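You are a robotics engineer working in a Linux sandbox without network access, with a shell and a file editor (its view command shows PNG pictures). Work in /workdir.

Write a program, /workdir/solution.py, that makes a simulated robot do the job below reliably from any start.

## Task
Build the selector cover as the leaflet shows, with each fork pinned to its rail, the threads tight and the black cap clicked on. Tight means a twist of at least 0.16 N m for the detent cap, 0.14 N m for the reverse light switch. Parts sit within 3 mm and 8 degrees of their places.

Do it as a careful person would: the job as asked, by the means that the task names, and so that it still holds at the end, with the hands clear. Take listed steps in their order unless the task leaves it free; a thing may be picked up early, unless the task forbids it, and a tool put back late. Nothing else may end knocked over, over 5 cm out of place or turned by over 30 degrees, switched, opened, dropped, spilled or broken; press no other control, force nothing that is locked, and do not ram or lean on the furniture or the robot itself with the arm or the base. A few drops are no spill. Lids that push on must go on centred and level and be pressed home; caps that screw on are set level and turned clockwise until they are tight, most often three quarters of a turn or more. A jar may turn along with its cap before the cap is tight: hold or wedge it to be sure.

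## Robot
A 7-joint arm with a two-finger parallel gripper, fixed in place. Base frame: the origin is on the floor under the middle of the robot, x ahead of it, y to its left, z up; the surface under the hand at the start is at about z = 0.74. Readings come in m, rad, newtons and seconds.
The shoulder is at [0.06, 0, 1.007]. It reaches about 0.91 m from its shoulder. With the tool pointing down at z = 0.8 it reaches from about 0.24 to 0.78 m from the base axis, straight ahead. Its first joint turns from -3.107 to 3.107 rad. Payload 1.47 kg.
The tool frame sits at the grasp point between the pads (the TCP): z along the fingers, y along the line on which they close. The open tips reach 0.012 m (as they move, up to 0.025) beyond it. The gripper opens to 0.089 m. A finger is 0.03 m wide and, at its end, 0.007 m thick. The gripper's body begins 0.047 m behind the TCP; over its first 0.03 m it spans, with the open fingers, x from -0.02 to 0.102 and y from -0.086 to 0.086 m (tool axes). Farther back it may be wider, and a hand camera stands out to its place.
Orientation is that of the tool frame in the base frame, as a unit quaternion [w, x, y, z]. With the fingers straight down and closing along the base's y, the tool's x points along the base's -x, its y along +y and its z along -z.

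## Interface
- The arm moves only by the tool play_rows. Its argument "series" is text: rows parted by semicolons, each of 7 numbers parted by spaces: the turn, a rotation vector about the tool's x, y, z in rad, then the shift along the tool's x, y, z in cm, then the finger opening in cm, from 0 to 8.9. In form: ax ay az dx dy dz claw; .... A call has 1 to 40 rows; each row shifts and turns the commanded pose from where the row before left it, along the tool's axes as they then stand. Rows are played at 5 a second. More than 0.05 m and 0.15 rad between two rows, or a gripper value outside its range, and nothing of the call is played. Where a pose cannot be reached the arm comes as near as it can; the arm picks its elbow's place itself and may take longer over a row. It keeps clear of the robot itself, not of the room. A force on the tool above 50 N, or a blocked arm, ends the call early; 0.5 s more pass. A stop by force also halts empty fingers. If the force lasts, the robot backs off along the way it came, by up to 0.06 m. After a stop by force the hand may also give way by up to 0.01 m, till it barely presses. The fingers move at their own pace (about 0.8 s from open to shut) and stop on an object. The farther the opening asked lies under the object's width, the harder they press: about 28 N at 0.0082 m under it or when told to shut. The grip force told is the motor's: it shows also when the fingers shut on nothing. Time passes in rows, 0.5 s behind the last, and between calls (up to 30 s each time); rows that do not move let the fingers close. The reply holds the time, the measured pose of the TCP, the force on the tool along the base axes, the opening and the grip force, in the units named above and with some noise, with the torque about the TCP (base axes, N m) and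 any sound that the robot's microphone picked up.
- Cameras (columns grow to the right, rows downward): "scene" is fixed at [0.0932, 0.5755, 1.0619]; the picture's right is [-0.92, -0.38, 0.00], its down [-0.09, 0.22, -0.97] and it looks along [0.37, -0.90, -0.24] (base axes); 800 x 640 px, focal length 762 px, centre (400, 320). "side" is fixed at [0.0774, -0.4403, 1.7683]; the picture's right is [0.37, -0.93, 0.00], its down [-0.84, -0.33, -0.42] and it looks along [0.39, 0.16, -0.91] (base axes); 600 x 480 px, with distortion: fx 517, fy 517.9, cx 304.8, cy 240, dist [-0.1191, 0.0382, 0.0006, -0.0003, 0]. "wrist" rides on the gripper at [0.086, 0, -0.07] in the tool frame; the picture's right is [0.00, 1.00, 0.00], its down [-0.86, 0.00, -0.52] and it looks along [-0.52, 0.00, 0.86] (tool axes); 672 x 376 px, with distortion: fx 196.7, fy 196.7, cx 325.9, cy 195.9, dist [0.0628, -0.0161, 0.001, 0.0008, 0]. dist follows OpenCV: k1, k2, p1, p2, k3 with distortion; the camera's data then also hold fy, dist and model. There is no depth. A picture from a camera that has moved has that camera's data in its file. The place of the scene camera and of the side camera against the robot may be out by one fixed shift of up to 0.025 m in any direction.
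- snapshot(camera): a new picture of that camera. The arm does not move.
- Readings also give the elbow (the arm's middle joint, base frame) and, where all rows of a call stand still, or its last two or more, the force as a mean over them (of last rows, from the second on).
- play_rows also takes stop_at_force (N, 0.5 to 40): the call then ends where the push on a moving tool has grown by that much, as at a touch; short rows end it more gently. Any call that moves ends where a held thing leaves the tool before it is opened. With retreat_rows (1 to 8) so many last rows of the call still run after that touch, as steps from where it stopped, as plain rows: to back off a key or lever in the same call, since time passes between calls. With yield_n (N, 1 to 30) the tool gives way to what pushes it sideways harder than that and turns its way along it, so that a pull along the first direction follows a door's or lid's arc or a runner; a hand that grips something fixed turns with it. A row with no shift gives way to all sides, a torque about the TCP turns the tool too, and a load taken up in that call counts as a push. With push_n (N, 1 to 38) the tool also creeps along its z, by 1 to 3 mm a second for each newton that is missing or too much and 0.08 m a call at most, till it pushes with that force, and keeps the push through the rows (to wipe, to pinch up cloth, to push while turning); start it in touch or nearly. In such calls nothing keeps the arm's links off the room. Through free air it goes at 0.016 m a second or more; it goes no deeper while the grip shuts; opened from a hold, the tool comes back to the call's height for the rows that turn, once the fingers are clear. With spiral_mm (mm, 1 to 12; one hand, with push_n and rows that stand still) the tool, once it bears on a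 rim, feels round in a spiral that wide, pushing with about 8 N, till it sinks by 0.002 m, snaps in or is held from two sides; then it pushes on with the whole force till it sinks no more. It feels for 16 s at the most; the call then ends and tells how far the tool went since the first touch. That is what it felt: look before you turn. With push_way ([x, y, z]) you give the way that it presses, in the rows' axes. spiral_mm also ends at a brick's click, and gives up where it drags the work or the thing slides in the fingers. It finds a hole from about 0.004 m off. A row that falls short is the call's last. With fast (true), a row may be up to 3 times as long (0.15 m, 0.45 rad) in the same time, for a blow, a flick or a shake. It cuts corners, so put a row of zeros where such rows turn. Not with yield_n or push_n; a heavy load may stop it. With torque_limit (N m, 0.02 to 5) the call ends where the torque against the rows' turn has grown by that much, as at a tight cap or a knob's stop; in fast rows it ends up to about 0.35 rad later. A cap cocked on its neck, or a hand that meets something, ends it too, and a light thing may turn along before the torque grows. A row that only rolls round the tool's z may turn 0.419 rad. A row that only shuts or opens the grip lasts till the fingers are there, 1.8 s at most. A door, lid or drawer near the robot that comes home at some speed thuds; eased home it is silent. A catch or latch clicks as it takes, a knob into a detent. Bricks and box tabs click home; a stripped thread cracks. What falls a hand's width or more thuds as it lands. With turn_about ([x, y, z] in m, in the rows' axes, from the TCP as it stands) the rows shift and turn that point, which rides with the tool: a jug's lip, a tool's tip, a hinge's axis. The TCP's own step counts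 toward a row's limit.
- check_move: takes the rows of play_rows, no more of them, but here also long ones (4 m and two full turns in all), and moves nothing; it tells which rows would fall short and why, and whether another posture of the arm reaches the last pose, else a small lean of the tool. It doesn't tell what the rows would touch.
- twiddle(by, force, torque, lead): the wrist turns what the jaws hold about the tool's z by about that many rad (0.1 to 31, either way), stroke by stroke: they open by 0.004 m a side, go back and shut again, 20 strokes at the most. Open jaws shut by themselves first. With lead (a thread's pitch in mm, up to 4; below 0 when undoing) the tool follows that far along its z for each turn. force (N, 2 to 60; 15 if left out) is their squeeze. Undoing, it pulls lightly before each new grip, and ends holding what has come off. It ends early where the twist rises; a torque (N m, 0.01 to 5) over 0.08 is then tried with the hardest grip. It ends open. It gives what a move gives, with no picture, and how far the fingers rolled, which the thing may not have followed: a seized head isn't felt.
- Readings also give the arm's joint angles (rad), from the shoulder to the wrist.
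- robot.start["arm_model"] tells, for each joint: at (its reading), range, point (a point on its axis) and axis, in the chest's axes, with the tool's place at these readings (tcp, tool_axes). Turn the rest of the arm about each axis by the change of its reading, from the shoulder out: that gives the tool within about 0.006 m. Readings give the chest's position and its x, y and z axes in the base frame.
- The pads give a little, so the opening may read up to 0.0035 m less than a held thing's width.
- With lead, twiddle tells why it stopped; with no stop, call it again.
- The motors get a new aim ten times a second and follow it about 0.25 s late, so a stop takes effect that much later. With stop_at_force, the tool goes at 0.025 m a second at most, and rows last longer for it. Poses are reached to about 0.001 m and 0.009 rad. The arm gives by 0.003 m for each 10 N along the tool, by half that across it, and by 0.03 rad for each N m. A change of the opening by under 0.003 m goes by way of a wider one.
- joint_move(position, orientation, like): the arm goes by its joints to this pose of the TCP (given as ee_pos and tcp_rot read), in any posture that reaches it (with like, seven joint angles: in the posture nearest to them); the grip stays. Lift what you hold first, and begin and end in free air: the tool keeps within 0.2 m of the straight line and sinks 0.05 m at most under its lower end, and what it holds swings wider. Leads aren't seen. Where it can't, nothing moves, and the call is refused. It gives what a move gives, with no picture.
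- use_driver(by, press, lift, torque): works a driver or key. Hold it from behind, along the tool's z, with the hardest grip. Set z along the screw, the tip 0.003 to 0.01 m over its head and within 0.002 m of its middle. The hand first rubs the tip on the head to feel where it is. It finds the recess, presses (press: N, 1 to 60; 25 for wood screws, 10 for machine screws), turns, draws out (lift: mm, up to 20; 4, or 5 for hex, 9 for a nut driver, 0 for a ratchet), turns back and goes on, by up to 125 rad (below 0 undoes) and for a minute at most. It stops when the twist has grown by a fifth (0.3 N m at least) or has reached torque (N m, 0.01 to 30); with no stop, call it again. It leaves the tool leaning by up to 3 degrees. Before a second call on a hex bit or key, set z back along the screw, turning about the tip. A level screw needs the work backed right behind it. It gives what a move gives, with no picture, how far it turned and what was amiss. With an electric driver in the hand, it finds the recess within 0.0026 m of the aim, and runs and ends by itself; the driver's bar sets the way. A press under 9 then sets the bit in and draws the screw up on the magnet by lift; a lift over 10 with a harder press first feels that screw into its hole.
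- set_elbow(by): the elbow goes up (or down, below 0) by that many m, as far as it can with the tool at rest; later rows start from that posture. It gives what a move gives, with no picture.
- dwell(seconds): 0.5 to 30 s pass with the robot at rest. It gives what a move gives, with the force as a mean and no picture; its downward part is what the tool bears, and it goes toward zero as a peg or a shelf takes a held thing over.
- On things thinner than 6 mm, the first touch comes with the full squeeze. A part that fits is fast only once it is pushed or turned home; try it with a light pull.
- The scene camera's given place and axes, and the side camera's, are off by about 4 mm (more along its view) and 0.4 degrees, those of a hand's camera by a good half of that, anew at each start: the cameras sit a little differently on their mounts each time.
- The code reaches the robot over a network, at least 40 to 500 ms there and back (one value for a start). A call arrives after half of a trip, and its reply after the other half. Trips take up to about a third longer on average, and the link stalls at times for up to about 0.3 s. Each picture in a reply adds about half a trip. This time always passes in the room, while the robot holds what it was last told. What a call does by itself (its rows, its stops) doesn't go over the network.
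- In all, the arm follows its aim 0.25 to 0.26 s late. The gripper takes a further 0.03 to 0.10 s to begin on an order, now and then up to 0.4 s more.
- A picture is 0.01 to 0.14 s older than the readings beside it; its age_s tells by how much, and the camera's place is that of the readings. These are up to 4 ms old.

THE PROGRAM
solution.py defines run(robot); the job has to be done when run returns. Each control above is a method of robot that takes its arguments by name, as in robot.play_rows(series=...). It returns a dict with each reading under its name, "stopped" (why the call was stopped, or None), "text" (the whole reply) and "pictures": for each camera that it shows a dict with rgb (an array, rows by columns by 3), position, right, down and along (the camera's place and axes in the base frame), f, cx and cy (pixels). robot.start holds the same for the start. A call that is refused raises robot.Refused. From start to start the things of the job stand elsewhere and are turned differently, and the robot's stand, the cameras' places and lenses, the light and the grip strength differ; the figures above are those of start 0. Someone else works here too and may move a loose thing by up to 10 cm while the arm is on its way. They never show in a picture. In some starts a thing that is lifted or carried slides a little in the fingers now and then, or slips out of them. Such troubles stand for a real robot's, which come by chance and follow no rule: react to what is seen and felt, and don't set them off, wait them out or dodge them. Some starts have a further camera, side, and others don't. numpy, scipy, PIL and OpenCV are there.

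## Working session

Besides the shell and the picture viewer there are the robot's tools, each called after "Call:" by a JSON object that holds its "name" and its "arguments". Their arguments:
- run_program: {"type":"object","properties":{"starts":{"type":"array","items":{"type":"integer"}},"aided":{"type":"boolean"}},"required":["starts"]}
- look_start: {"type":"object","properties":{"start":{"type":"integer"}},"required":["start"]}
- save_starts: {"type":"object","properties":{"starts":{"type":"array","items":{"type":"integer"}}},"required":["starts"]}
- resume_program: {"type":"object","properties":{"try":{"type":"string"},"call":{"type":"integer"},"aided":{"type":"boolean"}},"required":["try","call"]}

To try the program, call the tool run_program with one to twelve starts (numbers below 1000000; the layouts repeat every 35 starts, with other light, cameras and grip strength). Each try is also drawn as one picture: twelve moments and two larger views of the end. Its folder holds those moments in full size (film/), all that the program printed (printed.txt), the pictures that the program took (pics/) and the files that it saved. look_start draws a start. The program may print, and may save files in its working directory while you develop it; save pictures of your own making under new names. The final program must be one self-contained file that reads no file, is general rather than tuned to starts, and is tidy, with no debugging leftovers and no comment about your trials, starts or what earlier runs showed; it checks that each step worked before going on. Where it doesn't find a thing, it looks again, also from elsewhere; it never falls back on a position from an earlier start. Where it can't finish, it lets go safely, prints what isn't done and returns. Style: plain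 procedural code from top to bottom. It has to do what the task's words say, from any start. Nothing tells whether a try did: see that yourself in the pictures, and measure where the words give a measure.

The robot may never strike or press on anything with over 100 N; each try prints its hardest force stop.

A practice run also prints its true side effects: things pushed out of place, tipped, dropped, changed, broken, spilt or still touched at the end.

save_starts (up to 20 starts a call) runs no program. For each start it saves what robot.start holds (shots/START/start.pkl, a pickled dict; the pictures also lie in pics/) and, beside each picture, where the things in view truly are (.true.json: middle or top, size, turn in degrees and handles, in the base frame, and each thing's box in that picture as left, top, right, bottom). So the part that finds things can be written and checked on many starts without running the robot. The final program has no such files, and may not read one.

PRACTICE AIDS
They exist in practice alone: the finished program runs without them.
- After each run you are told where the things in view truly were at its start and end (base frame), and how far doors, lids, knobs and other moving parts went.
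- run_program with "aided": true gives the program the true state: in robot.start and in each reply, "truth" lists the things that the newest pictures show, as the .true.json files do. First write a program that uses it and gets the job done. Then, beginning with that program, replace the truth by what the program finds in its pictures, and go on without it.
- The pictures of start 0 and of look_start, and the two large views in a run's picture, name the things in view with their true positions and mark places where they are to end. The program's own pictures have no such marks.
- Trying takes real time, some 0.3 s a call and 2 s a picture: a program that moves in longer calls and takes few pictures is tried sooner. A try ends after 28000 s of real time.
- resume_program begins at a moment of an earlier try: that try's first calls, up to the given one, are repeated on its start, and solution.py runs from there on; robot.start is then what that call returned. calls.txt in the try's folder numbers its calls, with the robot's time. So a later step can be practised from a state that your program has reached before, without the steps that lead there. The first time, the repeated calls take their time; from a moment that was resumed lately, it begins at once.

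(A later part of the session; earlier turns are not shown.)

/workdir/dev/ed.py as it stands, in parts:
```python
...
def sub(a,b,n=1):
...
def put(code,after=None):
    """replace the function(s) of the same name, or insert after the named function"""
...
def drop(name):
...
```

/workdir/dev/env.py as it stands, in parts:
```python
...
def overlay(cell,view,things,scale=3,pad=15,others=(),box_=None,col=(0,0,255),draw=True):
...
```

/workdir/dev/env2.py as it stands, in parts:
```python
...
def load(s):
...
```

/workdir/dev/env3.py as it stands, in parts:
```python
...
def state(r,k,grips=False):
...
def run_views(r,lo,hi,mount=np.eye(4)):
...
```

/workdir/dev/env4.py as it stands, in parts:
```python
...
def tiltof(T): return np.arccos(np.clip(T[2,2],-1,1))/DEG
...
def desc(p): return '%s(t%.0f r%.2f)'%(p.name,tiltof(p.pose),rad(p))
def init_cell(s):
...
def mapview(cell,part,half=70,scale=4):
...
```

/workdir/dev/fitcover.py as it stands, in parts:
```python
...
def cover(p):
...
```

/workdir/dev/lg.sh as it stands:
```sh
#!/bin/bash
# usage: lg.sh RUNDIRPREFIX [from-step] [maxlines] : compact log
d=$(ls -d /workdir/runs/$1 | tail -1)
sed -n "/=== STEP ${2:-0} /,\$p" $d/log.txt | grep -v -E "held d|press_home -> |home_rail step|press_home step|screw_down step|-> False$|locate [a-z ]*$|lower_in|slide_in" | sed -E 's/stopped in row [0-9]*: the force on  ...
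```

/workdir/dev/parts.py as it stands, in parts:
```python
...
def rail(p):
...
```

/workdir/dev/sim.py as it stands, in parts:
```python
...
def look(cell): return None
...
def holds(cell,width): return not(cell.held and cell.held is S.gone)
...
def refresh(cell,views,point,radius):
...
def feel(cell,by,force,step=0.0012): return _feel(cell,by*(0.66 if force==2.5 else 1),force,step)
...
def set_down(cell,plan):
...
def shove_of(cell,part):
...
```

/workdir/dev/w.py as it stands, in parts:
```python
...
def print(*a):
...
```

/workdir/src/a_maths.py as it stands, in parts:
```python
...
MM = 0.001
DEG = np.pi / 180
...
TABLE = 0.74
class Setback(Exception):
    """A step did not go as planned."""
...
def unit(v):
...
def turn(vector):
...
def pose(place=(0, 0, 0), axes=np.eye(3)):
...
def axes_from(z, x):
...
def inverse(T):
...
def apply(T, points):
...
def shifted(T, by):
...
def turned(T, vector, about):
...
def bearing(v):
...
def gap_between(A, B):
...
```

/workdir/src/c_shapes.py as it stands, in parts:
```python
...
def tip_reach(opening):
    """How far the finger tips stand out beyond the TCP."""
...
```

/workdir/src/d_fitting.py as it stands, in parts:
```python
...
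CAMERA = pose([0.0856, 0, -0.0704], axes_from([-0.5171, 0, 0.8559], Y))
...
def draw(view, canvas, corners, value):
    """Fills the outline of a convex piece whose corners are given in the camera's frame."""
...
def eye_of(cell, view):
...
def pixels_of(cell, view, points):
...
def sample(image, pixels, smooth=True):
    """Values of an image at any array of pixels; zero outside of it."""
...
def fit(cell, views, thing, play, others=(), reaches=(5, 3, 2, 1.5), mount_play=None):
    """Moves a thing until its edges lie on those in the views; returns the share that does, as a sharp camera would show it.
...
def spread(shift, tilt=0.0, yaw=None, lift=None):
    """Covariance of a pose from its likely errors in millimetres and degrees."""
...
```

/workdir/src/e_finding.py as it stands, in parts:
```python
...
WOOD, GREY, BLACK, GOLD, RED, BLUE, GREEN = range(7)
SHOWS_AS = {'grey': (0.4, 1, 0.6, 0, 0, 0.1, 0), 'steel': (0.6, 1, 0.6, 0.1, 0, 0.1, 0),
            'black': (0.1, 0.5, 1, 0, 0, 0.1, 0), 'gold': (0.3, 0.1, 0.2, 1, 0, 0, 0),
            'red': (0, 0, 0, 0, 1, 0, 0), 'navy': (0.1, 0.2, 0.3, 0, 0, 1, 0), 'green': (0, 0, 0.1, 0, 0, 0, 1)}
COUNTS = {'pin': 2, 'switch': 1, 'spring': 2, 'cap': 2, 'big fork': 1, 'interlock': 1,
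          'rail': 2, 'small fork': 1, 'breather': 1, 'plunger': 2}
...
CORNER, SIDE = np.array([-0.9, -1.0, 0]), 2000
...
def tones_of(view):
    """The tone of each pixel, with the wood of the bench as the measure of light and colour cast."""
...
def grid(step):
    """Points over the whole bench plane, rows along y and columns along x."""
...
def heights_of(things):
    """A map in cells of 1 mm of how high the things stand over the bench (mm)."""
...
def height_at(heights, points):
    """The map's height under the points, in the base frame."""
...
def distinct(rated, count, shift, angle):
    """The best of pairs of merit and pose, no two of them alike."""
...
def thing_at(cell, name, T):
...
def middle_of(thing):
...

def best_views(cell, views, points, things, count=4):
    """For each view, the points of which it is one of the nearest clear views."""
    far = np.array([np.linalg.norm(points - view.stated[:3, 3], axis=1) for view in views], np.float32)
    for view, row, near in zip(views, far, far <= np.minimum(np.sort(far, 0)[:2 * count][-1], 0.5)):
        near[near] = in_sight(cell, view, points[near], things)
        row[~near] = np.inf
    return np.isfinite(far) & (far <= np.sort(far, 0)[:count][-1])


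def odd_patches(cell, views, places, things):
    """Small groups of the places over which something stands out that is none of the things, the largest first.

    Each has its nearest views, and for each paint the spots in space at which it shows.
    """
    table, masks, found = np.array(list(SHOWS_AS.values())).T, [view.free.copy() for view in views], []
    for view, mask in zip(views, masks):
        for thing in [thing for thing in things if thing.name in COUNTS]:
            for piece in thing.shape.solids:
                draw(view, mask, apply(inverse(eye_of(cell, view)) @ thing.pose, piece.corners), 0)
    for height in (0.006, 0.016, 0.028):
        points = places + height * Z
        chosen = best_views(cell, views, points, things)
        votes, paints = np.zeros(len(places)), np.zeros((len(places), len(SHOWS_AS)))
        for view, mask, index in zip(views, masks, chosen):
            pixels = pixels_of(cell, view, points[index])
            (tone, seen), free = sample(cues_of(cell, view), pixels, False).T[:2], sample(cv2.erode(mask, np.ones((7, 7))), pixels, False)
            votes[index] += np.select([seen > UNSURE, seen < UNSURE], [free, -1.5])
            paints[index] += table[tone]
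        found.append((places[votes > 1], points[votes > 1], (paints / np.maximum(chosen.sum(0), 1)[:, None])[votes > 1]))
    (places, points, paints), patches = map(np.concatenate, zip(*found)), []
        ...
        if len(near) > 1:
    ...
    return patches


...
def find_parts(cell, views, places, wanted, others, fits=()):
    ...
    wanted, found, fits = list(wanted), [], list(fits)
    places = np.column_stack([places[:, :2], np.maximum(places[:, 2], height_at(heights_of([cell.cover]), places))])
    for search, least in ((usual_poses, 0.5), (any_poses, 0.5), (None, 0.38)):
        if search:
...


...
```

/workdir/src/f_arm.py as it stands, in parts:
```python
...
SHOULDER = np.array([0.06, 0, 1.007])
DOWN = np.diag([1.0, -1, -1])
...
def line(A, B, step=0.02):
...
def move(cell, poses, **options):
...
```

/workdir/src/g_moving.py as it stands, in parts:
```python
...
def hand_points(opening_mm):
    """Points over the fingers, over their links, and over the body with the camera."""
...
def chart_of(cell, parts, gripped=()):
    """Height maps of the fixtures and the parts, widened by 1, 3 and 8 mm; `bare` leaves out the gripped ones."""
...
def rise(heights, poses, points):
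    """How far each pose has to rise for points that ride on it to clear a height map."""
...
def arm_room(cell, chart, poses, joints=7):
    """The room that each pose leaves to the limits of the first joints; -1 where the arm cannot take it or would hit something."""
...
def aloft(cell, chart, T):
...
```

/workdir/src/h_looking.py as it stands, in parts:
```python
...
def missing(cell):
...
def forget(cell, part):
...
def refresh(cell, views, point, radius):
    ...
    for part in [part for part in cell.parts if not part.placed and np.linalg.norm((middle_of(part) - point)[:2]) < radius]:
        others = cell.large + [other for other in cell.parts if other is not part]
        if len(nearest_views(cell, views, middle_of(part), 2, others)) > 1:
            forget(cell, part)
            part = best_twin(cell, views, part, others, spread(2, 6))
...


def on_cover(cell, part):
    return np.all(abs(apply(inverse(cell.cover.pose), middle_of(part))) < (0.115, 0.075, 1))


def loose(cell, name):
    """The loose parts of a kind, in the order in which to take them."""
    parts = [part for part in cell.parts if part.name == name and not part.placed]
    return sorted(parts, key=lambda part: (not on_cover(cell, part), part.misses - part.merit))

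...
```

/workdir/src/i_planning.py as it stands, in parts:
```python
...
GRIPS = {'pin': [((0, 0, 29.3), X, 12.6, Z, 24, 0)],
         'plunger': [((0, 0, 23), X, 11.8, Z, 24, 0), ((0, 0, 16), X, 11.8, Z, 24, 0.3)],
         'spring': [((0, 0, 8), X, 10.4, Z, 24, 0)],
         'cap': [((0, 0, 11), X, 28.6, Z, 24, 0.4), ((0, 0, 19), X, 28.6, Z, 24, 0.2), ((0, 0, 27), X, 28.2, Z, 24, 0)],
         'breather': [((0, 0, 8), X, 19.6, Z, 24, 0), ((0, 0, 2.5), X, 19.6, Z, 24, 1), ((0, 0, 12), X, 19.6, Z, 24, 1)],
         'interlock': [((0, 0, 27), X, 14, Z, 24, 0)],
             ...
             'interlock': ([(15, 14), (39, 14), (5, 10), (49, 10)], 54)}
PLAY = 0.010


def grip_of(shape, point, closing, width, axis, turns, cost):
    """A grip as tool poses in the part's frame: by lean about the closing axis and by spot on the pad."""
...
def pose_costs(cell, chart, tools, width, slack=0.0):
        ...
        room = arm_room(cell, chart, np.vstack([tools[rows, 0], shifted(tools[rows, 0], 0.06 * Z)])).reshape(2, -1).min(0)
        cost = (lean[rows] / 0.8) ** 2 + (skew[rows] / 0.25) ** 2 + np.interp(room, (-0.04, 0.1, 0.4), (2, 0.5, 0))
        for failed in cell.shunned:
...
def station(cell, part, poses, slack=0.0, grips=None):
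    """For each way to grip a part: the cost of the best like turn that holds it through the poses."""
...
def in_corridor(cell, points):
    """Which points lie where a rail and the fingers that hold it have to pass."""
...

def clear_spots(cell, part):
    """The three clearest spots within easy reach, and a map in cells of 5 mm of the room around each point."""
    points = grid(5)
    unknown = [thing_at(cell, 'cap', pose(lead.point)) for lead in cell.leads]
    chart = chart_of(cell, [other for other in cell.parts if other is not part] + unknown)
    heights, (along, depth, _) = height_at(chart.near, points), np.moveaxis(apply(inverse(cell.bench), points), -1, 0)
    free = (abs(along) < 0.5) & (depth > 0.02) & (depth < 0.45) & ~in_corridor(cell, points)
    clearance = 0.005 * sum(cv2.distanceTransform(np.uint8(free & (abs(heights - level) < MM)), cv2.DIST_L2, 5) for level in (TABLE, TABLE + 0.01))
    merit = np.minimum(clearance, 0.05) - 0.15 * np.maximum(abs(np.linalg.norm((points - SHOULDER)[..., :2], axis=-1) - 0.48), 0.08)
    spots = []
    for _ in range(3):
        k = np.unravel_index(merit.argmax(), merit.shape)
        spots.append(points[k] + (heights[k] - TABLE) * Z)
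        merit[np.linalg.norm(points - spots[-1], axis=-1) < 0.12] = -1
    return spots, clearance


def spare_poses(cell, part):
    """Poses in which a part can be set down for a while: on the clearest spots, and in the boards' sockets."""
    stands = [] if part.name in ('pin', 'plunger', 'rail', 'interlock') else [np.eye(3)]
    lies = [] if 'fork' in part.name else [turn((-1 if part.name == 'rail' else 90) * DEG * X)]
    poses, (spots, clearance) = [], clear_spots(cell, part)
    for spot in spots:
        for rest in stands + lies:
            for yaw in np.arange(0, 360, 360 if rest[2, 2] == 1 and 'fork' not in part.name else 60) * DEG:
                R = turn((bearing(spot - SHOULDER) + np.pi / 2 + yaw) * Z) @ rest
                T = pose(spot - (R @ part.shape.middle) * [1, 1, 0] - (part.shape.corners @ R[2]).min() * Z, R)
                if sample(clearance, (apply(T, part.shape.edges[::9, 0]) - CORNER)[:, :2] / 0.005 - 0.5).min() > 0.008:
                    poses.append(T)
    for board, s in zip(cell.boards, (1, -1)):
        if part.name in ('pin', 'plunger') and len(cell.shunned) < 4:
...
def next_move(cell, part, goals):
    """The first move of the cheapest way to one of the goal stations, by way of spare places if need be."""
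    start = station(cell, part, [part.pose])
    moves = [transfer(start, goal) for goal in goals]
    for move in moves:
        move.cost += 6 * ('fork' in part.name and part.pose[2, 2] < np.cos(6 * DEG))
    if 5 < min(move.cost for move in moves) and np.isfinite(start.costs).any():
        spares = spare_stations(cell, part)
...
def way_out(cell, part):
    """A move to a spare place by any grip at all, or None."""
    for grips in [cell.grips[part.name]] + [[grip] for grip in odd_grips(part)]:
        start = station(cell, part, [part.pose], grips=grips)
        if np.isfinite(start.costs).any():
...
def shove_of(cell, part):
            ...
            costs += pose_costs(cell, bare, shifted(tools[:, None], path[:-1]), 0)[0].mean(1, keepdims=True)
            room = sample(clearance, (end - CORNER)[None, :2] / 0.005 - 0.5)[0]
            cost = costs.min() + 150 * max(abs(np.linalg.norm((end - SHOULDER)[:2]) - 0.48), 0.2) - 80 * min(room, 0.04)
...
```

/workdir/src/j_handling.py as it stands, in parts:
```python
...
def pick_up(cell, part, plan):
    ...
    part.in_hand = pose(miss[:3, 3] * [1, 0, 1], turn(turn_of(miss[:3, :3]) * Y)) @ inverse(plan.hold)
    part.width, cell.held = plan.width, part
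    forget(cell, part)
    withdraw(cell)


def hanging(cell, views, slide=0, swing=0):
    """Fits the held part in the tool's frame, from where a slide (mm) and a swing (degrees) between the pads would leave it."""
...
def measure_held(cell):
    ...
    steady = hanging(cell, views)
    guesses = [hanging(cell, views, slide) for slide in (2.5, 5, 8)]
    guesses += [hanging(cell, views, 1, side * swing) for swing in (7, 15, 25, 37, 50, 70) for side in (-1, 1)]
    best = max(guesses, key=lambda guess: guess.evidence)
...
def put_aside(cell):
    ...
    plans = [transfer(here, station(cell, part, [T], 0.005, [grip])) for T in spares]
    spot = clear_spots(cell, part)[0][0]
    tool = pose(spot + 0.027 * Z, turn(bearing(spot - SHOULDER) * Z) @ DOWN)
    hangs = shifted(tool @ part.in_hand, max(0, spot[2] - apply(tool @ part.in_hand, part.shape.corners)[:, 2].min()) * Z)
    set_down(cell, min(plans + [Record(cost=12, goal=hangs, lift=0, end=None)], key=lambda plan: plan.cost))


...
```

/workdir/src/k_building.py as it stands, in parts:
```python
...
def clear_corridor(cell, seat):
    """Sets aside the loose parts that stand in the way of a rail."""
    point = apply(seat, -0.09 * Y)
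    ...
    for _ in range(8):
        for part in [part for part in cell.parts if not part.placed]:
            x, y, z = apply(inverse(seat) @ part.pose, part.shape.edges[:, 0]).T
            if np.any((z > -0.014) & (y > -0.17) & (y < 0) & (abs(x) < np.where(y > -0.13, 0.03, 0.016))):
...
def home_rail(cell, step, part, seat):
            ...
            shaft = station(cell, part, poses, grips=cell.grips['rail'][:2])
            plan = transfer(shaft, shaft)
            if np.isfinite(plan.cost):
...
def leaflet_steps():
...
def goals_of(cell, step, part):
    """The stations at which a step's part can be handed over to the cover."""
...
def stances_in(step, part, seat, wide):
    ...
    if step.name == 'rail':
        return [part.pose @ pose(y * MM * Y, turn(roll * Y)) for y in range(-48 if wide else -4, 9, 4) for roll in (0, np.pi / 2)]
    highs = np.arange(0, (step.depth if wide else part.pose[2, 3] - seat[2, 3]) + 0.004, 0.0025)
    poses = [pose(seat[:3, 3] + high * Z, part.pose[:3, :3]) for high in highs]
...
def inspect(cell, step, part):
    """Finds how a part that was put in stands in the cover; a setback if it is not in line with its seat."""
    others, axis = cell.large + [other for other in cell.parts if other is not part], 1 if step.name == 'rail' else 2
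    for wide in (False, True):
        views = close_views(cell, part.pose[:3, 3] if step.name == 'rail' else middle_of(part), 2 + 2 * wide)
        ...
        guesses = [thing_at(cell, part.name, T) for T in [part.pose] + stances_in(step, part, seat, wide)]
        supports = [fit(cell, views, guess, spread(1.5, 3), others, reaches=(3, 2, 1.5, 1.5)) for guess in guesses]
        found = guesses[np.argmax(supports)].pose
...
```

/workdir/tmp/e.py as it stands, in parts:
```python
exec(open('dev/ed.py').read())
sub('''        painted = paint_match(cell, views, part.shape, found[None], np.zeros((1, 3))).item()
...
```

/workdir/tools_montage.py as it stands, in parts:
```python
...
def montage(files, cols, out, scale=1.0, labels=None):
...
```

```bash
cd /workdir && cat > tmp/e1.py <<'EOF'
exec(open('dev/ed.py').read())
sub("for y in range(-48 if wide else -4, 9, 4) for roll in (0, np.pi / 2)]","for y in range(-48 if wide else -4, 9, 4)\n                for roll in np.arange(0, 180, 30 if wide else 15) * DEG]")
sub("fit(cell, views, guess, spread(1.5, 3), others, reaches=(3, 2, 1.5, 1.5)) for guess in guesses]","fit(cell, views, guess, play, others, reaches=(3, 2, 1.5, 1.5)) for guess in guesses]")
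sub("""    others, axis = cell.large + [other for other in cell.parts if other is not part], 1 if step.name == 'rail' else 2
""","""    others = cell.large + [other for other in cell.parts if other is not part]
    axis, play = (1, spread(1.5, 5)) if step.name == 'rail' else (2, spread(1.5, 3))
""")
sub("np.interp(room, (-0.04, 0.1, 0.4), (2, 0.5, 0))","np.interp(room, (-0.04, 0.1, 0.4), (4, 0.7, 0))")
put('''
def in_the_way(cell, part):
    points = apply(part.pose, part.shape.corners)
    return np.any(np.all(abs(apply(inverse(cell.cover.pose), points)) < (0.112, 0.072, 1), 1) | in_corridor(cell, points))
''',after='on_cover')
drop('on_cover')
sub("not on_cover(cell, part)","not in_the_way(cell, part)")
sub("""        for part in [part for part in cell.parts if not part.placed]:
            x, y, z""","""        for part in [part for part in cell.parts if not part.placed and all(part is not rail for rail in loose(cell, 'rail')[:1])]:
            x, y, z""")
sub('''"""Sets aside the loose parts that stand in the way of a rail."""''','''"""Sets aside the loose parts that stand in the way of the next rail."""''')
put('''
def way_off(cell, part):
    """The poses through which a part comes free: a rail that sticks in a post has to be drawn out along its axis."""
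    x, y, z = apply(inverse(cell.cover.pose) @ part.pose, 0.13 * Y)
    sticks = part.name == 'rail' and np.hypot(abs(x) - 0.034, z - 0.04) < 0.007 and -0.066 < y < 0.08
    return [part.pose] + [part.pose @ pose(-share * (y + 0.068) * Y) for share in (0.33, 0.67, 1) if sticks]
''',after='transfer')
sub("start = station(cell, part, [part.pose])","start = station(cell, part, way_off(cell, part))")
sub("start = station(cell, part, [part.pose], grips=grips)","start = station(cell, part, way_off(cell, part), grips=grips)")
sub("""    part.width, cell.held = plan.width, part
    forget(cell, part)
""","""    part.width, cell.held = plan.width, part
    forget(cell, part)
    draw_out = way_off(cell, part)[-1][:3, 3] - part.pose[:3, 3]
    if draw_out.any():
        feel(cell, draw_out, 8, 0.004)
""")
put('''
def hanging(cell, views, slide=0 * X, swing=0):
    """Fits the held part in the tool's frame, from where a slide and a swing (degrees) between the pads would leave it."""
    part, moved = cell.held, bool(slide.any() or swing)
    errors = [(0.5 + 2 * moved) * MM, (0.5 + 0.3 * moved) * MM, 0.15 * MM, 0.3 * DEG, 0.3 * DEG, (0.7 + 4 * moved) * DEG]
    frame = np.kron(np.eye(2), axes_from(Y, slide if moved else Z))
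    swung = turned(part.in_hand, swing * DEG * Y, (tip_reach(part.width) - 0.005) * Z)
    guess = thing_at(cell, part.name, shifted(swung, slide))
    support = fit(cell, [Record(**vars(view) | {'stated': CAMERA}) for view in views], guess,
                  frame @ np.diag(np.square(errors)) @ frame.T, reaches=(3, 2, 1.5, 1.5))
    guess.evidence = (support - 0.45) * guess.outline / len(views) if support else -np.inf
    return guess


def measure_held(cell):
    """Looks at the held part against two backgrounds; returns the views. A part that has swung far is a setback."""
    part, chart = cell.held, chart_of(cell, cell.parts)
    views = [look(cell)]
    besides = np.array([aloft(cell, chart, cell.aim @ pose((x, y, 0))) for x in (0.012, -0.012) for y in (0.012, -0.012)])
    move(cell, line(cell.aim, besides[np.minimum(arm_room(cell, chart, besides), 0.3).argmax()]))
    views.append(look(cell))
    if not holds(cell, part.width):
        raise Setback(f'the {part.name} is no longer between the fingers')
    steady = hanging(cell, views)
    downs = unit(np.linspace(-cell.tool[2, :3], part.down, 1 + int(np.linalg.norm(cell.tool[2, :3] + part.down) / 0.4)) * [1, 0, 1])
    guesses = [hanging(cell, views, slide * MM * down) for slide in (2.5, 5, 8) for down in downs]
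    guesses += [hanging(cell, views, MM * downs[0], side * swing) for swing in (7, 15, 25, 37, 50, 70) for side in (-1, 1)]
    best = max(guesses, key=lambda guess: guess.evidence)
    before, part.in_hand = part.in_hand, (best if best.evidence > steady.evidence + 35 else steady).pose
    part.pose = cell.tool @ part.in_hand
    if gap_between(before, part.in_hand)[1] > 10 * DEG:
        raise Setback(f'the {part.name} has swung between the fingers')
    return views
''')
sub("part.width, cell.held = plan.width, part","part.width, part.down, cell.held = plan.width, -cell.tool[2, :3], part")
EOF
python tmp/e1.py && grep -n "1066\|^10[5-7][0-9] " runs/037_start77/log.txt | cut -c1-170 | head -20; bash dev/lg.sh 037_start134 2 40
```

```text
272:1053 1652 101  locate -> <breather [419. 117. 740.] tilt 0 m0.72>
273:1053 1652 103  next_move -> <plan c0.0 lift 0.0 hold [-0.   -0.   26.14] r[ 115.15 -138.35    0.  ]>
274:1053 1652 103  pick_up <breather [419. 117. 740.] tilt 0 m0.72> <plan c0.0 lift 0.0 hold [-0.   -0.   26.14] r[ 115.15 -138.35    0.  ]>
275:1058 1667 103   shut_on -> w 20.2 f 19 F [0.0, -0.3, 0.4]
276:1059 1669 103  lower_in step:breather <plan c0.0 lift 0.0 hold [-0.   -0.   26.14] r[ 115.15 -138.35    0.  ]>
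277:1066 1676 103   held d [-0.1 -0.  -0.1] sw -0.0 ev -37 alt +35 (1, -70) TRUE [ 6.9 -0.4  7.2] tilt 3 vs 0
278:1068 1680 103   STOP stopped in row 6: the force on the tool changed by as much a F [0.0, -0.7, 0.6] left 3.5
279:1068 1680 103  PRINT breather: the hand met something on its way down
280:1068 1680 103  recover
281:1069 1681 103   put_aside
282:1069 1681 104    set_down <plan c0.0 lift 0.0 hold [-0.21 -0.01 26.44] r[-115.1   138.28   -0.12]>
283:1075 1690 104     held d [-0.3  0.  -0.2] sw -0.0 ev -24 alt +17 (1, -70) TRUE [ 5.8 -0.7  7.1] tilt 3 vs 0
284:1077 1695 104     STOP stopped in row 14: the force on the tool changed by as much  F [-0.8, -0.3, 0.8] left 2.2
285:1078 1696 104      STOP stopped in row 2: the force on the tool changed by as much a F [0.9, -0.1, -0.4] left 9.0
286:1078 1696 104     feel -> True tool [  77.34 -181.3    34.3 ] F [ 0.71  0.56 -0.4 ]
162 256 44 === STEP 2 rail
162 256 44 clear_corridor [459 328 780.] tilt 0
174 272 46 locate -> <rail [694 -6 763.] tilt 0 m0.58>
174 272 47 next_move -> <plan c0.6 lift 0.0 hold [-23 -0 21.57] r[127.09 127.09 -0.43]>
174 272 47 pick_up
177 280 48 STOP force F [0.0, -0.9, -0.1] left 2.0
178 282 48 shut_on -> w 11.7 f 19 F [1.3, 0.3, 2.9]
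192 299 48 HEARD ['stopped in row 16: the held thing left the tool; the commanded pose is now the measured one']
192 302 48 PRINT rail: the rail slipped out of the fingers
192 302 48 recover
204 316 54 clear_corridor [459 328 780.] tilt 0
216 335 56 dislodge <rail [378 246 770.] tilt 175 m0.64>
216 335 57 PRINT rail: there is no way to grip the rail
216 335 57 recover
218 340 57 clear_corridor [459 328 780.] tilt 0
230 353 59 dislodge <rail [378 246 770.] tilt 175 m0.68>
230 353 59 PRINT rail: there is no way to grip the rail
230 353 59 recover
232 356 59 clear_corridor [459 328 780.] tilt 0
246 374 62 dislodge <rail [378 246 770.] tilt 175 m0.62>
246 374 63 PRINT rail: there is no way to grip the rail
246 374 63 recover
248 378 63 clear_corridor [459 328 780.] tilt 0
260 392 64 dislodge <rail [378 246 770.] tilt 175 m0.68>
260 392 65 PRINT rail: there is no way to grip the rail
260 392 65 recover
262 395 65 clear_corridor [459 328 780.] tilt 0
274 412 67 dislodge <rail [379 246 770.] tilt 175 m0.60>
274 412 67 PRINT rail: there is no way to grip the rail
274 412 67 recover
276 415 67 clear_corridor [459 328 780.] tilt 0
288 428 69 dislodge <rail [379 246 770.] tilt 175 m0.68>
288 428 70 PRINT rail: there is no way to grip the rail
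288 428 70 recover
290 432 70 clear_corridor [459 328 780.] tilt 0
302 446 73 dislodge <rail [378 246 770.] tilt 175 m0.62>
302 446 73 PRINT rail: there is no way to grip the rail
302 446 73 recover
304 450 74 clear_corridor [459 328 780.] tilt 0
316 464 75 dislodge <rail [378 246 770.] tilt 175 m0.66>
```

```bash
cd /workdir && cat > dev/h5.py <<'EOF'
exec(open('/workdir/dev/env4.py').read())
np.set_printoptions(precision=1,suppress=True,linewidth=200)
for f in sorted(glob.glob('/workdir/runs/03[017]_start*/held.pkl')):
    for h in pickle.load(open(f,'rb')):
        if not h['truth']: continue
        m=SHAPES[h['name']].middle;t=apply(inverse(h['tool']),np.array(h['truth']['centre']));d=(t-apply(h['before'],m))*1000;e=(t-apply(h['after'],m))*1000
        if 3.2<np.linalg.norm(d)<30: print(f.split('/')[3][:3],f.split('/')[3][9:],h['call'],h['name'],'d',d[[0,2]],'g',-h['tool'][2,[0,2]],'err',e[[0,2]],'tilt',h['truth'].get('tilt'),'vs %.0f'%tiltof(h['tool']@h['before']),'com',(apply(h['before'],m)*1000)[[0,2]].round())
EOF
python dev/h5.py
```

```text
030 53 760 switch d [0.4 4.1] g [0.3 1. ] err [-0.2  0.7] tilt 1 vs 0 com [-1. 16.]
031 63 817 switch d [-1.4  4.3] g [-0.3  1. ] err [-0. -1.] tilt 0 vs 0 com [ 0. 15.]
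031 67 115 big fork d [-1.1  8.5] g [-0.  1.] err [-0.8  0.9] tilt 0 vs 0 com [15.  0.]
031 68 655 rail d [-2.   4.2] g [-0.7  0.7] err [ 2.7 -4.5] tilt 8 vs 179 com [-26.   4.]
031 68 667 rail d [ 1.6 -4.4] g [-0.6  0.8] err [ 2.3 -4.2] tilt 3 vs 179 com [-30.  13.]
037 138 405 pin d [-2.7 -7.9] g [0.5 0.9] err [-2.6 -7.7] tilt 30 vs 1 com [-4. 32.]
037 165 774 cap d [-1.4  5.9] g [-0.3  1. ] err [-2.1  5.4] tilt 0 vs 0 com [-2. 26.]
037 165 809 cap d [-2.2 10.1] g [-0.3  1. ] err [ 0.6 -0.8] tilt 1 vs 0 com [-1. 27.]
037 75 405 pin d [ 4.4 -4.5] g [0.5 0.9] err [ 4.3 -4.7] tilt 31 vs 0 com [-4. 31.]
037 77 1066 breather d [6.8 7.2] g [-0.  1.] err [6.9 7.2] tilt 3 vs 0 com [-0. 19.]
037 77 1075 breather d [5.5 6.8] g [-0.  1.] err [5.8 7.1] tilt 3 vs 0 com [-0. 19.]
037 79 140 small fork d [0.  5.7] g [-0.5  0.9] err [ 1.8 -1.1] tilt 1 vs 0 com [7. 4.]
```

```bash
cd /workdir && cat > tmp/e2.py <<'EOF'
exec(open('dev/ed.py').read())
old=open('tmp/src_bak7/j_handling.py').read()
put(re.search(r'def hanging.*?(?=\n\n\n)',old,re.S).group(0))
sub("""    downs = unit(np.linspace(-cell.tool[2, :3], part.down, 1 + int(np.linalg.norm(cell.tool[2, :3] + part.down) / 0.4)) * [1, 0, 1])
    guesses = [hanging(cell, views, slide * MM * down) for slide in (2.5, 5, 8) for down in downs]
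    guesses += [hanging(cell, views, MM * downs[0], side * swing) for""","""    guesses = [hanging(cell, views, slide) for slide in (2.5, 5, 8)]
    guesses += [hanging(cell, views, 1, side * swing) for""")
sub("part.width, part.down, cell.held = plan.width, -cell.tool[2, :3], part","part.width, cell.held = plan.width, part")
sub("""    for move in moves:
        move.cost += 6 * ('fork' in part.name and part.pose[2, 2] < np.cos(6 * DEG))
""","""    for move in moves:
        move.cost += 6 * (part.pose[2, 2] < np.cos(BEST_UPRIGHT.get(part.name, 180) * DEG))
""")
sub("PLAY = 0.010\n","# Parts that are better stood up before they go into the cover if they lean by more than this.\nBEST_UPRIGHT = {'big fork': 6, 'small fork': 6, 'pin': 25}\nPLAY = 0.010\n")
put('''
def unexplained(cell, view, things):
    """The pixels that show neither the hand nor a known part; a colour that a part lacks is something in front of it."""
    free, tones, back = cv2.erode(view.free, np.ones((7, 7))), tones_of(view), inverse(eye_of(cell, view))
    for paint, shows in SHOWS_AS.items():
        painted = np.zeros_like(free)
        for thing in [thing for thing in things if thing.name in COUNTS]:
            for piece in [piece for piece in thing.shape.solids if piece.paint == paint]:
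                draw(view, painted, apply(back @ thing.pose, piece.corners), 1)
        free[(cv2.dilate(painted, np.ones((7, 7))) > 0) & ((tones < GOLD) | (tones == np.argmax(shows)))] = 0
    return free
''',after='best_views')
sub("""[view.free.copy() for view in views], []
    for view, mask in zip(views, masks):
        for thing in [thing for thing in things if thing.name in COUNTS]:
            for piece in thing.shape.solids:
                draw(view, mask, apply(inverse(eye_of(cell, view)) @ thing.pose, piece.corners), 0)
""","""[unexplained(cell, view, things) for view in views], []
""")
sub("sample(cv2.erode(mask, np.ones((7, 7))), pixels, False)","sample(mask, pixels, False)")
sub("""    places = np.column_stack([places[:, :2], np.maximum(places[:, 2], height_at(heights_of([cell.cover]), places))])
""","""    built = heights_of([cell.cover] + [thing for thing in others if thing.placed])
    places = np.column_stack([places[:, :2], np.maximum(places[:, 2], height_at(built, places))])
""")
EOF
python tmp/e2.py && grep -n -E "^(4[1-9][0-9]) " runs/037_start138/log.txt | cut -c1-150 | head -20; grep -E "^4[1-6][0-9] .*snapshot" runs/037_start138/calls.txt | cut -d' ' -f1 | tr '\n' ' '; cat dev/env2.py | head -40; sed -n 1,60p dev/env.py
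```

```text
127:411 629 75   feel -> False tool [ 33.39 -41.2   80.8 ] F [-0.3  -0.87  2.2 ]
128:421 640 75   cover moved [ 0.76  0.52 -0.  ] r[-0.   -0.   -0.01]
129:429 648 79  PRINT pin: the pin is not in line with its seat
130:429 648 79  recover
131:431 652 79  locate pin
132:431 652 79   survey 0.4000
133:493 719 90   survey -> missing ['pin'] leads 28 mem 333
134:493 719 90   survey 0.8000
419 421 423 425 427 429 433 435 437 439 441 443 445 447 449 453 455 457 459 461 463 465 467 exec(open('/workdir/dev/env.py').read())
def load(s):
    d=sorted(glob.glob(f'/workdir/runs/*_start{s}/survey.pkl')+glob.glob(f'/workdir/runs/02[89]_start{s}/survey0.pkl')+glob.glob(f'/workdir/runs/0[3-9]?_start{s}/survey0.pkl'))[-1];D=pickle.load(open(d,'rb'))
    fs=sorted(glob.glob(os.path.dirname(d)+'/pics/*wrist.png'))[1:];V=[]
    for f,(p,w,t) in zip(fs,D['looks']):
        p=dict(p);p['rgb']=cv2.imread(f)[:,:,::-1];v=view_of(p,w,D['mount']);v.t=t;V.append(v)
    return D,V
NAMES={'big shift fork':'big fork','small shift fork':'small fork','selector rail':'rail','fork pin':'pin','detent plunger':'plunger','detent spring':'spring','interlock plunger':'interlock','detent cap':'cap','reverse light switch':'switch','breather cap':'breather','selector cover':'cover'}
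SHAPES=all_shapes()
def mock(s,views=True):
    D,V=load(s);st=pickle.load(open(f'/workdir/shots/{s%35}/start.pkl','rb'))
    cell=Record(clarity=D.get('clarity',1),shunned=[],model=st['arm_model'],claw=WIDE,mount=D['mount'],shapes=SHAPES,held=None,clicks=0,in_step=True,parts=[],bench=D['bench'],phantoms=[],leads=[])
    note(cell,st,tool_of(st));F={n:thing_at(cell,n,T) for n,T in D['fix'].items()}
    cell.cover=F['cover'];cell.large=[F['cover'],F['leaflet']];cell.boards=[F['left board'],F['right board']]
    cell.bench=find_bench(cell,V[:D['n']-5]);cell.places,cell.clutter=map_bench(cell,V[:D['n']-5])
    return cell,V[D['n']:]
import sys,glob,json,pickle,time,os
sys.path.insert(0,'/workdir');sys.path.insert(0,'/workdir/dev')
for _f in sorted(glob.glob('/workdir/src/*.py')): exec(compile(open(_f).read(),_f,'exec'))
np.set_printoptions(precision=4,suppress=True,linewidth=200)
from tools_montage import montage
from tools_truth import truth
import cam as _cam
def pkview(path,opening=0.0887):
    r=pickle.load(open(path,'rb')); return view_of(list(r['pictures'].values())[0],opening)
def fview(path,opening=0.0887): return view_of(_cam.load(path),opening)
def survey(s):
    d=pickle.load(open(f'/workdir/runs/008_start{s}/survey.pkl','rb'))
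    fs=sorted(glob.glob(f'/workdir/runs/008_start{s}/pics/*wrist.png'))[1:]
    out=[]
    for f,(tag,p,_,_,claw) in zip(fs,d['views']):
        p=dict(p);p['rgb']=cv2.imread(f)[:,:,::-1];v=view_of(p,0.0887);v.tag=tag;out.append(v)
    return out
def overlay(cell,view,things,scale=3,pad=15,others=(),box_=None,col=(0,0,255),draw=True):
    px=np.vstack([pixels_of(cell,view,apply(t.pose,t.shape.corners)) for t in things])
    h,w=view.rgb.shape[:2]
    x0,y0=np.clip(px.min(0)-pad,0,[w-2,h-2]).astype(int);x1,y1=np.clip(px.max(0)+pad,[x0+2,y0+2],[w,h]).astype(int)
    if box_: x0,y0,x1,y1=box_
    im=cv2.resize(np.ascontiguousarray(view.rgb[y0:y1,x0:x1,::-1]),None,fx=scale,fy=scale,interpolation=cv2.INTER_CUBIC)
    for t in things if draw else []:
        idx=seen_edges(cell,view,t,[o for o in list(things)+list(others) if o is not t])
        if not len(idx): continue
        p=pixels_of(cell,view,apply(t.pose,t.shape.edges[idx,0]))
        for u in ((p-[x0,y0]+0.5)*scale-0.5).round().astype(int):
            if 0<=u[0]<im.shape[1] and 0<=u[1]<im.shape[0]: im[u[1]:u[1]+1+(scale>3),u[0]:u[0]+1+(scale>3)]=col
    return im
def flat(x,y,yaw,z=0.74): return pose([x,y,z],turn(yaw*Z))
def mounts(): return pickle.load(open('/workdir/tmp/mounts.pkl','rb'))
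```

```bash
cd /workdir && cat > tmp/x138.py <<'EOF'
exec(open('/workdir/dev/env4.py').read())
np.set_printoptions(precision=1,suppress=True,linewidth=200)
cell=state('037_138',5);V=run_views('037_138',419,429,cell.mount)
p=[p for p in cell.parts if p.name=='pin' and not p.placed][0];forget(cell,p)
seat=cell.cover.pose@leaflet_steps()[5].seat
t=time.time();refresh(cell,V,seat[:3,3],0.1);print(time.time()-t,missing(cell),len(cell.leads),[l.shows for l in cell.leads[-3:]])
P=[p for p in cell.parts if p.name=='pin' and not p.placed]
for p in P: print(desc(p),p.merit,apply(inverse(cell.cover.pose),middle_of(p))*1000)
ims=[]
for v in V[-4:]:
    px=pixels_of(cell,v,apply(seat,0.025*Z));x,y=np.clip(px-45,0,[672-90,376-90]).astype(int)
    ims.append(overlay(cell,v,P or [cell.parts[0]],4,box_=(x,y,x+90,y+90),others=[q for q in cell.parts if q.placed]))
montage(ims,4,'/workdir/tmp/a.png')
if P:
    cell.grips={name: [grip_of(SHAPES[name], *grip) for grip in GRIPS[name.split()[-1]]] for name in ['pin']}
    pl=next_move(cell,P[0],goals_of(cell,leaflet_steps()[5],P[0]));print(pl.cost,way_out(cell,P[0]) is not None)
# rail in post
cell=state('037_134',2,True);r=sorted([p for p in cell.parts if p.name=='rail'],key=lambda p:np.linalg.norm(p.pose[:3,3]-[.694,-.006,.763]))[0]
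st=leaflet_steps()[2];seat=cell.cover.pose@st.seat
o=apply(inverse(seat),[.378,.246,.770]);print(o*1000)
r.pose=seat@pose(o,axes_from(unit(np.cross(X,-o*[1,0,1]+0.13*Y)),X));print(apply(inverse(seat)@r.pose,0.13*Y)*1000,len(way_off(cell,r)),loose(cell,'rail')[0] is r)
print(len(spare_poses(cell,r)),np.isfinite(station(cell,r,way_off(cell,r)).costs).sum(),next_move(cell,r,goals_of(cell,st,r)).cost)
EOF
python tmp/x138.py
```

```text
1.8343329429626465 [] 31 [{'grey': 3, 'steel': 6, 'black': 2, 'gold': 0, 'red': 0, 'navy': 0, 'green': 0}, {'grey': 4, 'steel': 5, 'black': 2, 'gold': 0, 'red': 0, 'navy': 0, 'green': 0}, {'grey': 11, 'steel': 11, 'black': 0, 'gold': 0, 'red': 0, 'navy': 0, 'green': 0}]
pin(t89 r0.57) 0.5130026653020707 [ 41.1 -25.6  57.9]
9.09620869175408 True
[  -2.6 -115.1  -10. ]
[-2.6 14.5 -0. ] 4 True
0 933 0.14809813368084213
```

View /workdir/tmp/a.png

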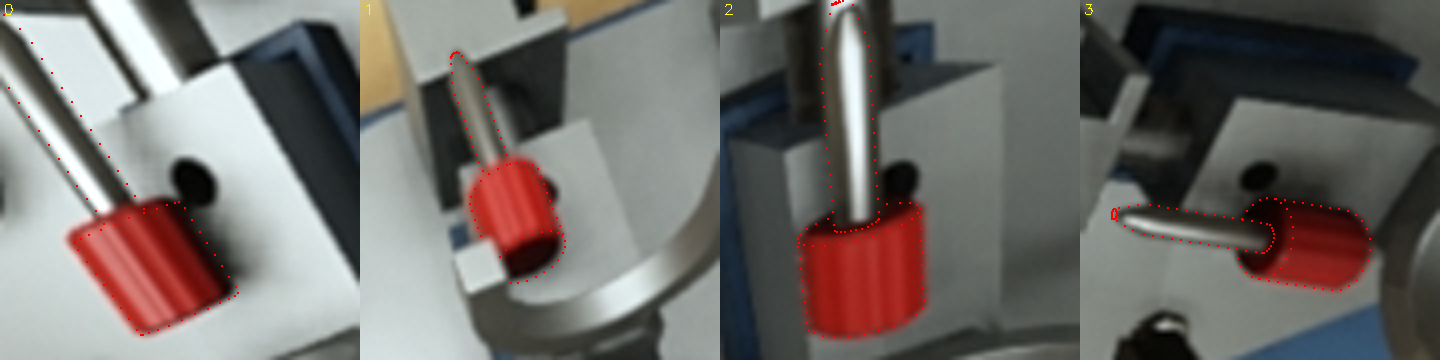

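```bash
cd /workdir && cat > tmp/sp.py <<'EOF'
exec(open('/workdir/dev/env4.py').read())
out=[]
for s in range(35):
    cell=init_cell(s);row=[]
    for n in ('rail','big fork','interlock'):
        P=[p for p in cell.parts if p.name==n]
        row.append(len(spare_poses(cell,P[0])) if P else -1)
    r=[p for p in cell.parts if p.name=='rail'][0];sp,cl=clear_spots(cell,r)
    out.append('%d:%s %s'%(s,row,[int(1000*sample(cl,(q-CORNER)[None,:2]/0.005-0.5)[0]) for q in sp]))
print('; '.join(out))
EOF
python tmp/sp.py
python - <<'EOF'
exec(open('/workdir/dev/ed.py').read())
sub("merit = np.minimum(clearance, 0.05) - 0.15","merit = np.minimum(clearance, max(0.05, part.shape.radius + 0.01)) - 0.15")
EOF
python tmp/sp.py
```

```text
0:[0, 18, 18] [50, 50, 50]; 1:[2, 18, 18] [49, 48, 47]; 2:[4, 18, 18] [50, 45, 49]; 3:[0, 18, 18] [50, 52, 52]; 4:[0, 18, 18] [52, 49, 41]; 5:[0, 18, 18] [50, 46, 49]; 6:[1, 18, 18] [50, 50, 49]; 7:[0, 18, 18] [48, 47, 49]; 8:[1, 18, 18] [50, 52, 52]; 9:[0, 18, 18] [50, 48, 49]; 10:[4, 18, 18] [52, 50, 48]; 11:[4, 18, 18] [50, 55, 49]; 12:[0, 18, 18] [50, 48, 41]; 13:[2, 18, 18] [48, 45, 45]; 14:[1, 18, 18] [50, 55, 50]; 15:[1, 18, 18] [55, 47, 49]; 16:[2, 18, 18] [50, 50, 52]; 17:[0, 18, 18] [52, 45, 45]; 18:[0, 18, 18] [55, 50, 51]; 19:[0, 18, 18] [50, 40, 40]; 20:[0, 18, 18] [48, 50, 49]; 21:[1, 18, 18] [50, 51, 48]; 22:[1, 18, 18] [51, 52, 50]; 23:[2, 18, 18] [55, 50, 50]; 24:[2, 18, 18] [50, 50, 49]; 25:[0, 18, 18] [50, 52, 49]; 26:[2, 18, 18] [50, 52, 52]; 27:[0, 18, 18] [50, 49, 48]; 28:[0, 18, 18] [52, 50, 52]; 29:[2, 18, 18] [48, 44, 48]; 30:[0, 18, 18] [52, 48, 45]; 31:[0, 18, 18] [52, 48, 45]; 32:[0, 18, 18] [52, 41, 52]; 33:[4, 18, 18] [52, 52, 49]; 34:[5, 18, 18] [50, 52, 49]
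0:[3, 18, 18] [74, 60, 56]; 1:[8, 18, 18] [80, 69, 49]; 2:[5, 18, 18] [52, 56, 75]; 3:[0, 18, 18] [62, 55, 55]; 4:[1, 18, 18] [59, 52, 52]; 5:[2, 18, 18] [52, 46, 73]; 6:[2, 18, 18] [65, 59, 51]; 7:[0, 18, 18] [61, 52, 53]; 8:[1, 18, 18] [59, 55, 53]; 9:[8, 18, 18] [87, 61, 73]; 10:[4, 18, 18] [61, 52, 69]; 11:[7, 18, 18] [69, 74, 60]; 12:[2, 18, 18] [55, 48, 71]; 13:[10, 18, 18] [76, 73, 48]; 14:[3, 18, 18] [70, 77, 57]; 15:[6, 18, 18] [69, 56, 60]; 16:[2, 18, 18] [60, 59, 69]; 17:[0, 18, 18] [52, 45, 45]; 18:[2, 18, 18] [69, 60, 55]; 19:[2, 18, 18] [59, 66, 40]; 20:[0, 18, 18] [59, 52, 48]; 21:[1, 18, 18] [66, 55, 78]; 22:[1, 18, 18] [69, 70, 60]; 23:[4, 18, 18] [82, 65, 64]; 24:[3, 18, 18] [61, 59, 55]; 25:[1, 18, 18] [62, 52, 49]; 26:[5, 18, 18] [69, 52, 50]; 27:[5, 18, 18] [74, 56, 68]; 28:[4, 18, 18] [70, 52, 69]; 29:[4, 18, 18] [80, 80, 48]; 30:[2, 18, 18] [73, 52, 48]; 31:[0, 18, 18] [53, 62, 48]; 32:[4, 18, 18] [52, 69, 52]; 33:[7, 18, 18] [85, 69, 60]; 34:[4, 18, 18] [74, 55, 55]
```

```bash
cd /workdir && python - <<'EOF'
exec(open('/workdir/dev/ed.py').read())
put('''
def clear_spots(cell, part):
    """Free spots on the bench and the boards, and a map in cells of 5 mm of the room around each point."""
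    points = grid(5)
    unknown = [thing_at(cell, 'cap', pose(lead.point)) for lead in cell.leads]
    chart = chart_of(cell, [other for other in cell.parts if other is not part] + unknown)
    points[..., 2], (along, depth, _) = height_at(chart.near, points), np.moveaxis(apply(inverse(cell.bench), points), -1, 0)
    free = (abs(along) < 0.5) & (depth > 0.02) & (depth < 0.45) & ~in_corridor(cell, points)
    clearance = 0.005 * sum(cv2.distanceTransform(np.uint8(free & (abs(points[..., 2] - level) < MM)), cv2.DIST_L2, 5)
                            for level in (TABLE, TABLE + 0.01))
    return points[::2, ::2][clearance[::2, ::2] > 0.012], clearance


def room_at(clearance, points):
    return sample(clearance, (points - CORNER)[..., :2] / 0.005 - 0.5)


def best_places(part, spots, clearance, rest):
    """Three roomy places within easy reach for a part that is turned by `rest` against the line from the robot."""
    axes = turn(np.outer(bearing(spots - SHOULDER), Z)) @ rest
    poses = pose(spots - (axes @ part.shape.middle) * [1, 1, 0] - (part.shape.corners @ rest[2]).min() * Z, axes)
    room = room_at(clearance, part.shape.edges[::9, 0] @ axes.transpose(0, 2, 1) + poses[:, None, :3, 3]).min(1)
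    merits = np.minimum(room, 0.04) - 0.15 * np.maximum(abs(np.linalg.norm((spots - SHOULDER)[:, :2], axis=1) - 0.48), 0.08)
    return [T for _, T in distinct(list(zip(merits[room > 0.008], poses[room > 0.008])), 3, 0.12, np.pi)]
''')
sub("""    poses, (spots, clearance) = [], clear_spots(cell, part)
    for spot in spots:
        for rest in stands + lies:
            for yaw in np.arange(0, 360, 360 if rest[2, 2] == 1 and 'fork' not in part.name else 60) * DEG:
                R = turn((bearing(spot - SHOULDER) + np.pi / 2 + yaw) * Z) @ rest
                T = pose(spot - (R @ part.shape.middle) * [1, 1, 0] - (part.shape.corners @ R[2]).min() * Z, R)
                if sample(clearance, (apply(T, part.shape.edges[::9, 0]) - CORNER)[:, :2] / 0.005 - 0.5).min() > 0.008:
                    poses.append(T)
""","""    poses, (spots, clearance) = [], clear_spots(cell, part)
    for rest in stands + lies:
        for yaw in np.arange(90, 450, 360 if rest[2, 2] == 1 and 'fork' not in part.name else 60) * DEG:
            poses += best_places(part, spots, clearance, turn(yaw * Z) @ rest)
""")
sub("room = sample(clearance, (end - CORNER)[None, :2] / 0.005 - 0.5)[0]","room = room_at(clearance, end[None])[0]")
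sub("""    spot = clear_spots(cell, part)[0][0]
    tool = pose(spot + 0.027 * Z, turn(bearing(spot - SHOULDER) * Z) @ DOWN)
    hangs = shifted(tool @ part.in_hand, max(0, spot[2] - apply(tool @ part.in_hand, part.shape.corners)[:, 2].min()) * Z)
    set_down(cell, min(plans + [Record(cost=12, goal=hangs, lift=0, end=None)], key=lambda plan: plan.cost))
""","""    for spin in np.arange(-2, 3) * 45 * DEG:
        for T in best_places(part, *clear_spots(cell, part), turn(spin * Z) @ DOWN @ part.in_hand[:3, :3])[:1]:
            over = rise(chart_of(cell, cell.parts).near, (T @ hold)[None], np.vstack(hand_points(round((part.width + PLAY) / MM))))[0]
            plans.append(Record(cost=12 + abs(spin) + 300 * max(over, 0), goal=shifted(T, max(over + MM, 0) * Z), lift=0, end=None))
    set_down(cell, min(plans, key=lambda plan: plan.cost))
""")
EOF
cat > tmp/sp.py <<'EOF'
exec(open('/workdir/dev/env4.py').read())
out=[];t=time.time()
for s in range(35):
    cell=init_cell(s);row=[]
    for n in ('rail','big fork','interlock'):
        P=[p for p in cell.parts if p.name==n]
        row.append(len(spare_poses(cell,P[0])) if P else -1)
    out.append('%d:%s'%(s,row))
print('; '.join(out),time.time()-t)
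EOF
python tmp/sp.py; ls tmp/stuck
```

```text
0:[17, 18, 18]; 1:[18, 18, 18]; 2:[16, 18, 18]; 3:[18, 18, 18]; 4:[18, 18, 18]; 5:[18, 18, 18]; 6:[18, 18, 18]; 7:[18, 18, 18]; 8:[18, 18, 18]; 9:[18, 18, 18]; 10:[18, 18, 18]; 11:[18, 18, 18]; 12:[17, 18, 18]; 13:[17, 18, 18]; 14:[18, 18, 18]; 15:[18, 18, 18]; 16:[17, 18, 18]; 17:[17, 18, 18]; 18:[18, 18, 18]; 19:[17, 18, 18]; 20:[17, 18, 18]; 21:[18, 18, 18]; 22:[18, 18, 18]; 23:[18, 18, 18]; 24:[18, 18, 18]; 25:[14, 18, 18]; 26:[18, 18, 18]; 27:[18, 18, 18]; 28:[18, 18, 18]; 29:[18, 18, 18]; 30:[16, 18, 18]; 31:[18, 18, 18]; 32:[15, 18, 18]; 33:[18, 18, 18]; 34:[18, 18, 18] 14.127345323562622
13_1.pkl
15_1.pkl
22_1.pkl
25_1.pkl
28_1.pkl
31_1.pkl
32_1.pkl
7_1.pkl
9_1.pkl
```

```bash
cd /workdir && cat > dev/st.py <<'EOF'
exec(open('/workdir/dev/env4.py').read())
def stuck(n):
    d=pickle.load(open(f'/workdir/tmp/stuck/{n}.pkl','rb'));cell=init_cell(d['layout']);cell.cover.pose=d['cover'];cell.parts=[]
    for nm,T,pl in d['parts']: cell.parts.append(thing_at(cell,nm,T));cell.parts[-1].placed=pl
    cell.aim=d['aim'];return cell,cell.parts[d['k']]
if __name__=='__main__' and len(sys.argv)>1 and sys.argv[0].endswith('st.py'):
    ims=[];lab=[]
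    for n in sys.argv[1:]:
        cell,p=stuck(n);im=mapview(cell,p,90,2);d=unit((SHOULDER-middle_of(p))[:2])*[60,-60];cv2.arrowedLine(im,(180,180),tuple((180+d).astype(int)),(0,255,0));ims.append(im);lab.append(n+' '+desc(p))
        try: T,by=shove_of(cell,p);s='shove';cv2.arrowedLine(im,(180,180),tuple((180+by[:2]*[2000,-2000]).astype(int)),(255,255,0))
        except Setback: s='none'
        print(n,desc(p),np.isfinite(station(cell,p,[p.pose]).costs).sum(),s)
    montage(ims,4,'/workdir/tmp/a.png',labels=lab)
EOF
python dev/st.py 7_1 22_1 9_1 15_1 13_1 25_1 28_1 31_1
```

```text
7_1 small fork(t134 r0.78) 24 shove
22_1 small fork(t134 r0.64) 0 shove
9_1 big fork(t72 r0.55) 0 none
15_1 big fork(t129 r0.45) 182 shove
13_1 small fork(t0 r0.63) 0 shove
25_1 pin(t90 r0.61) 0 none
28_1 switch(t90 r0.62) 0 none
31_1 spring(t90 r0.51) 0 none
```

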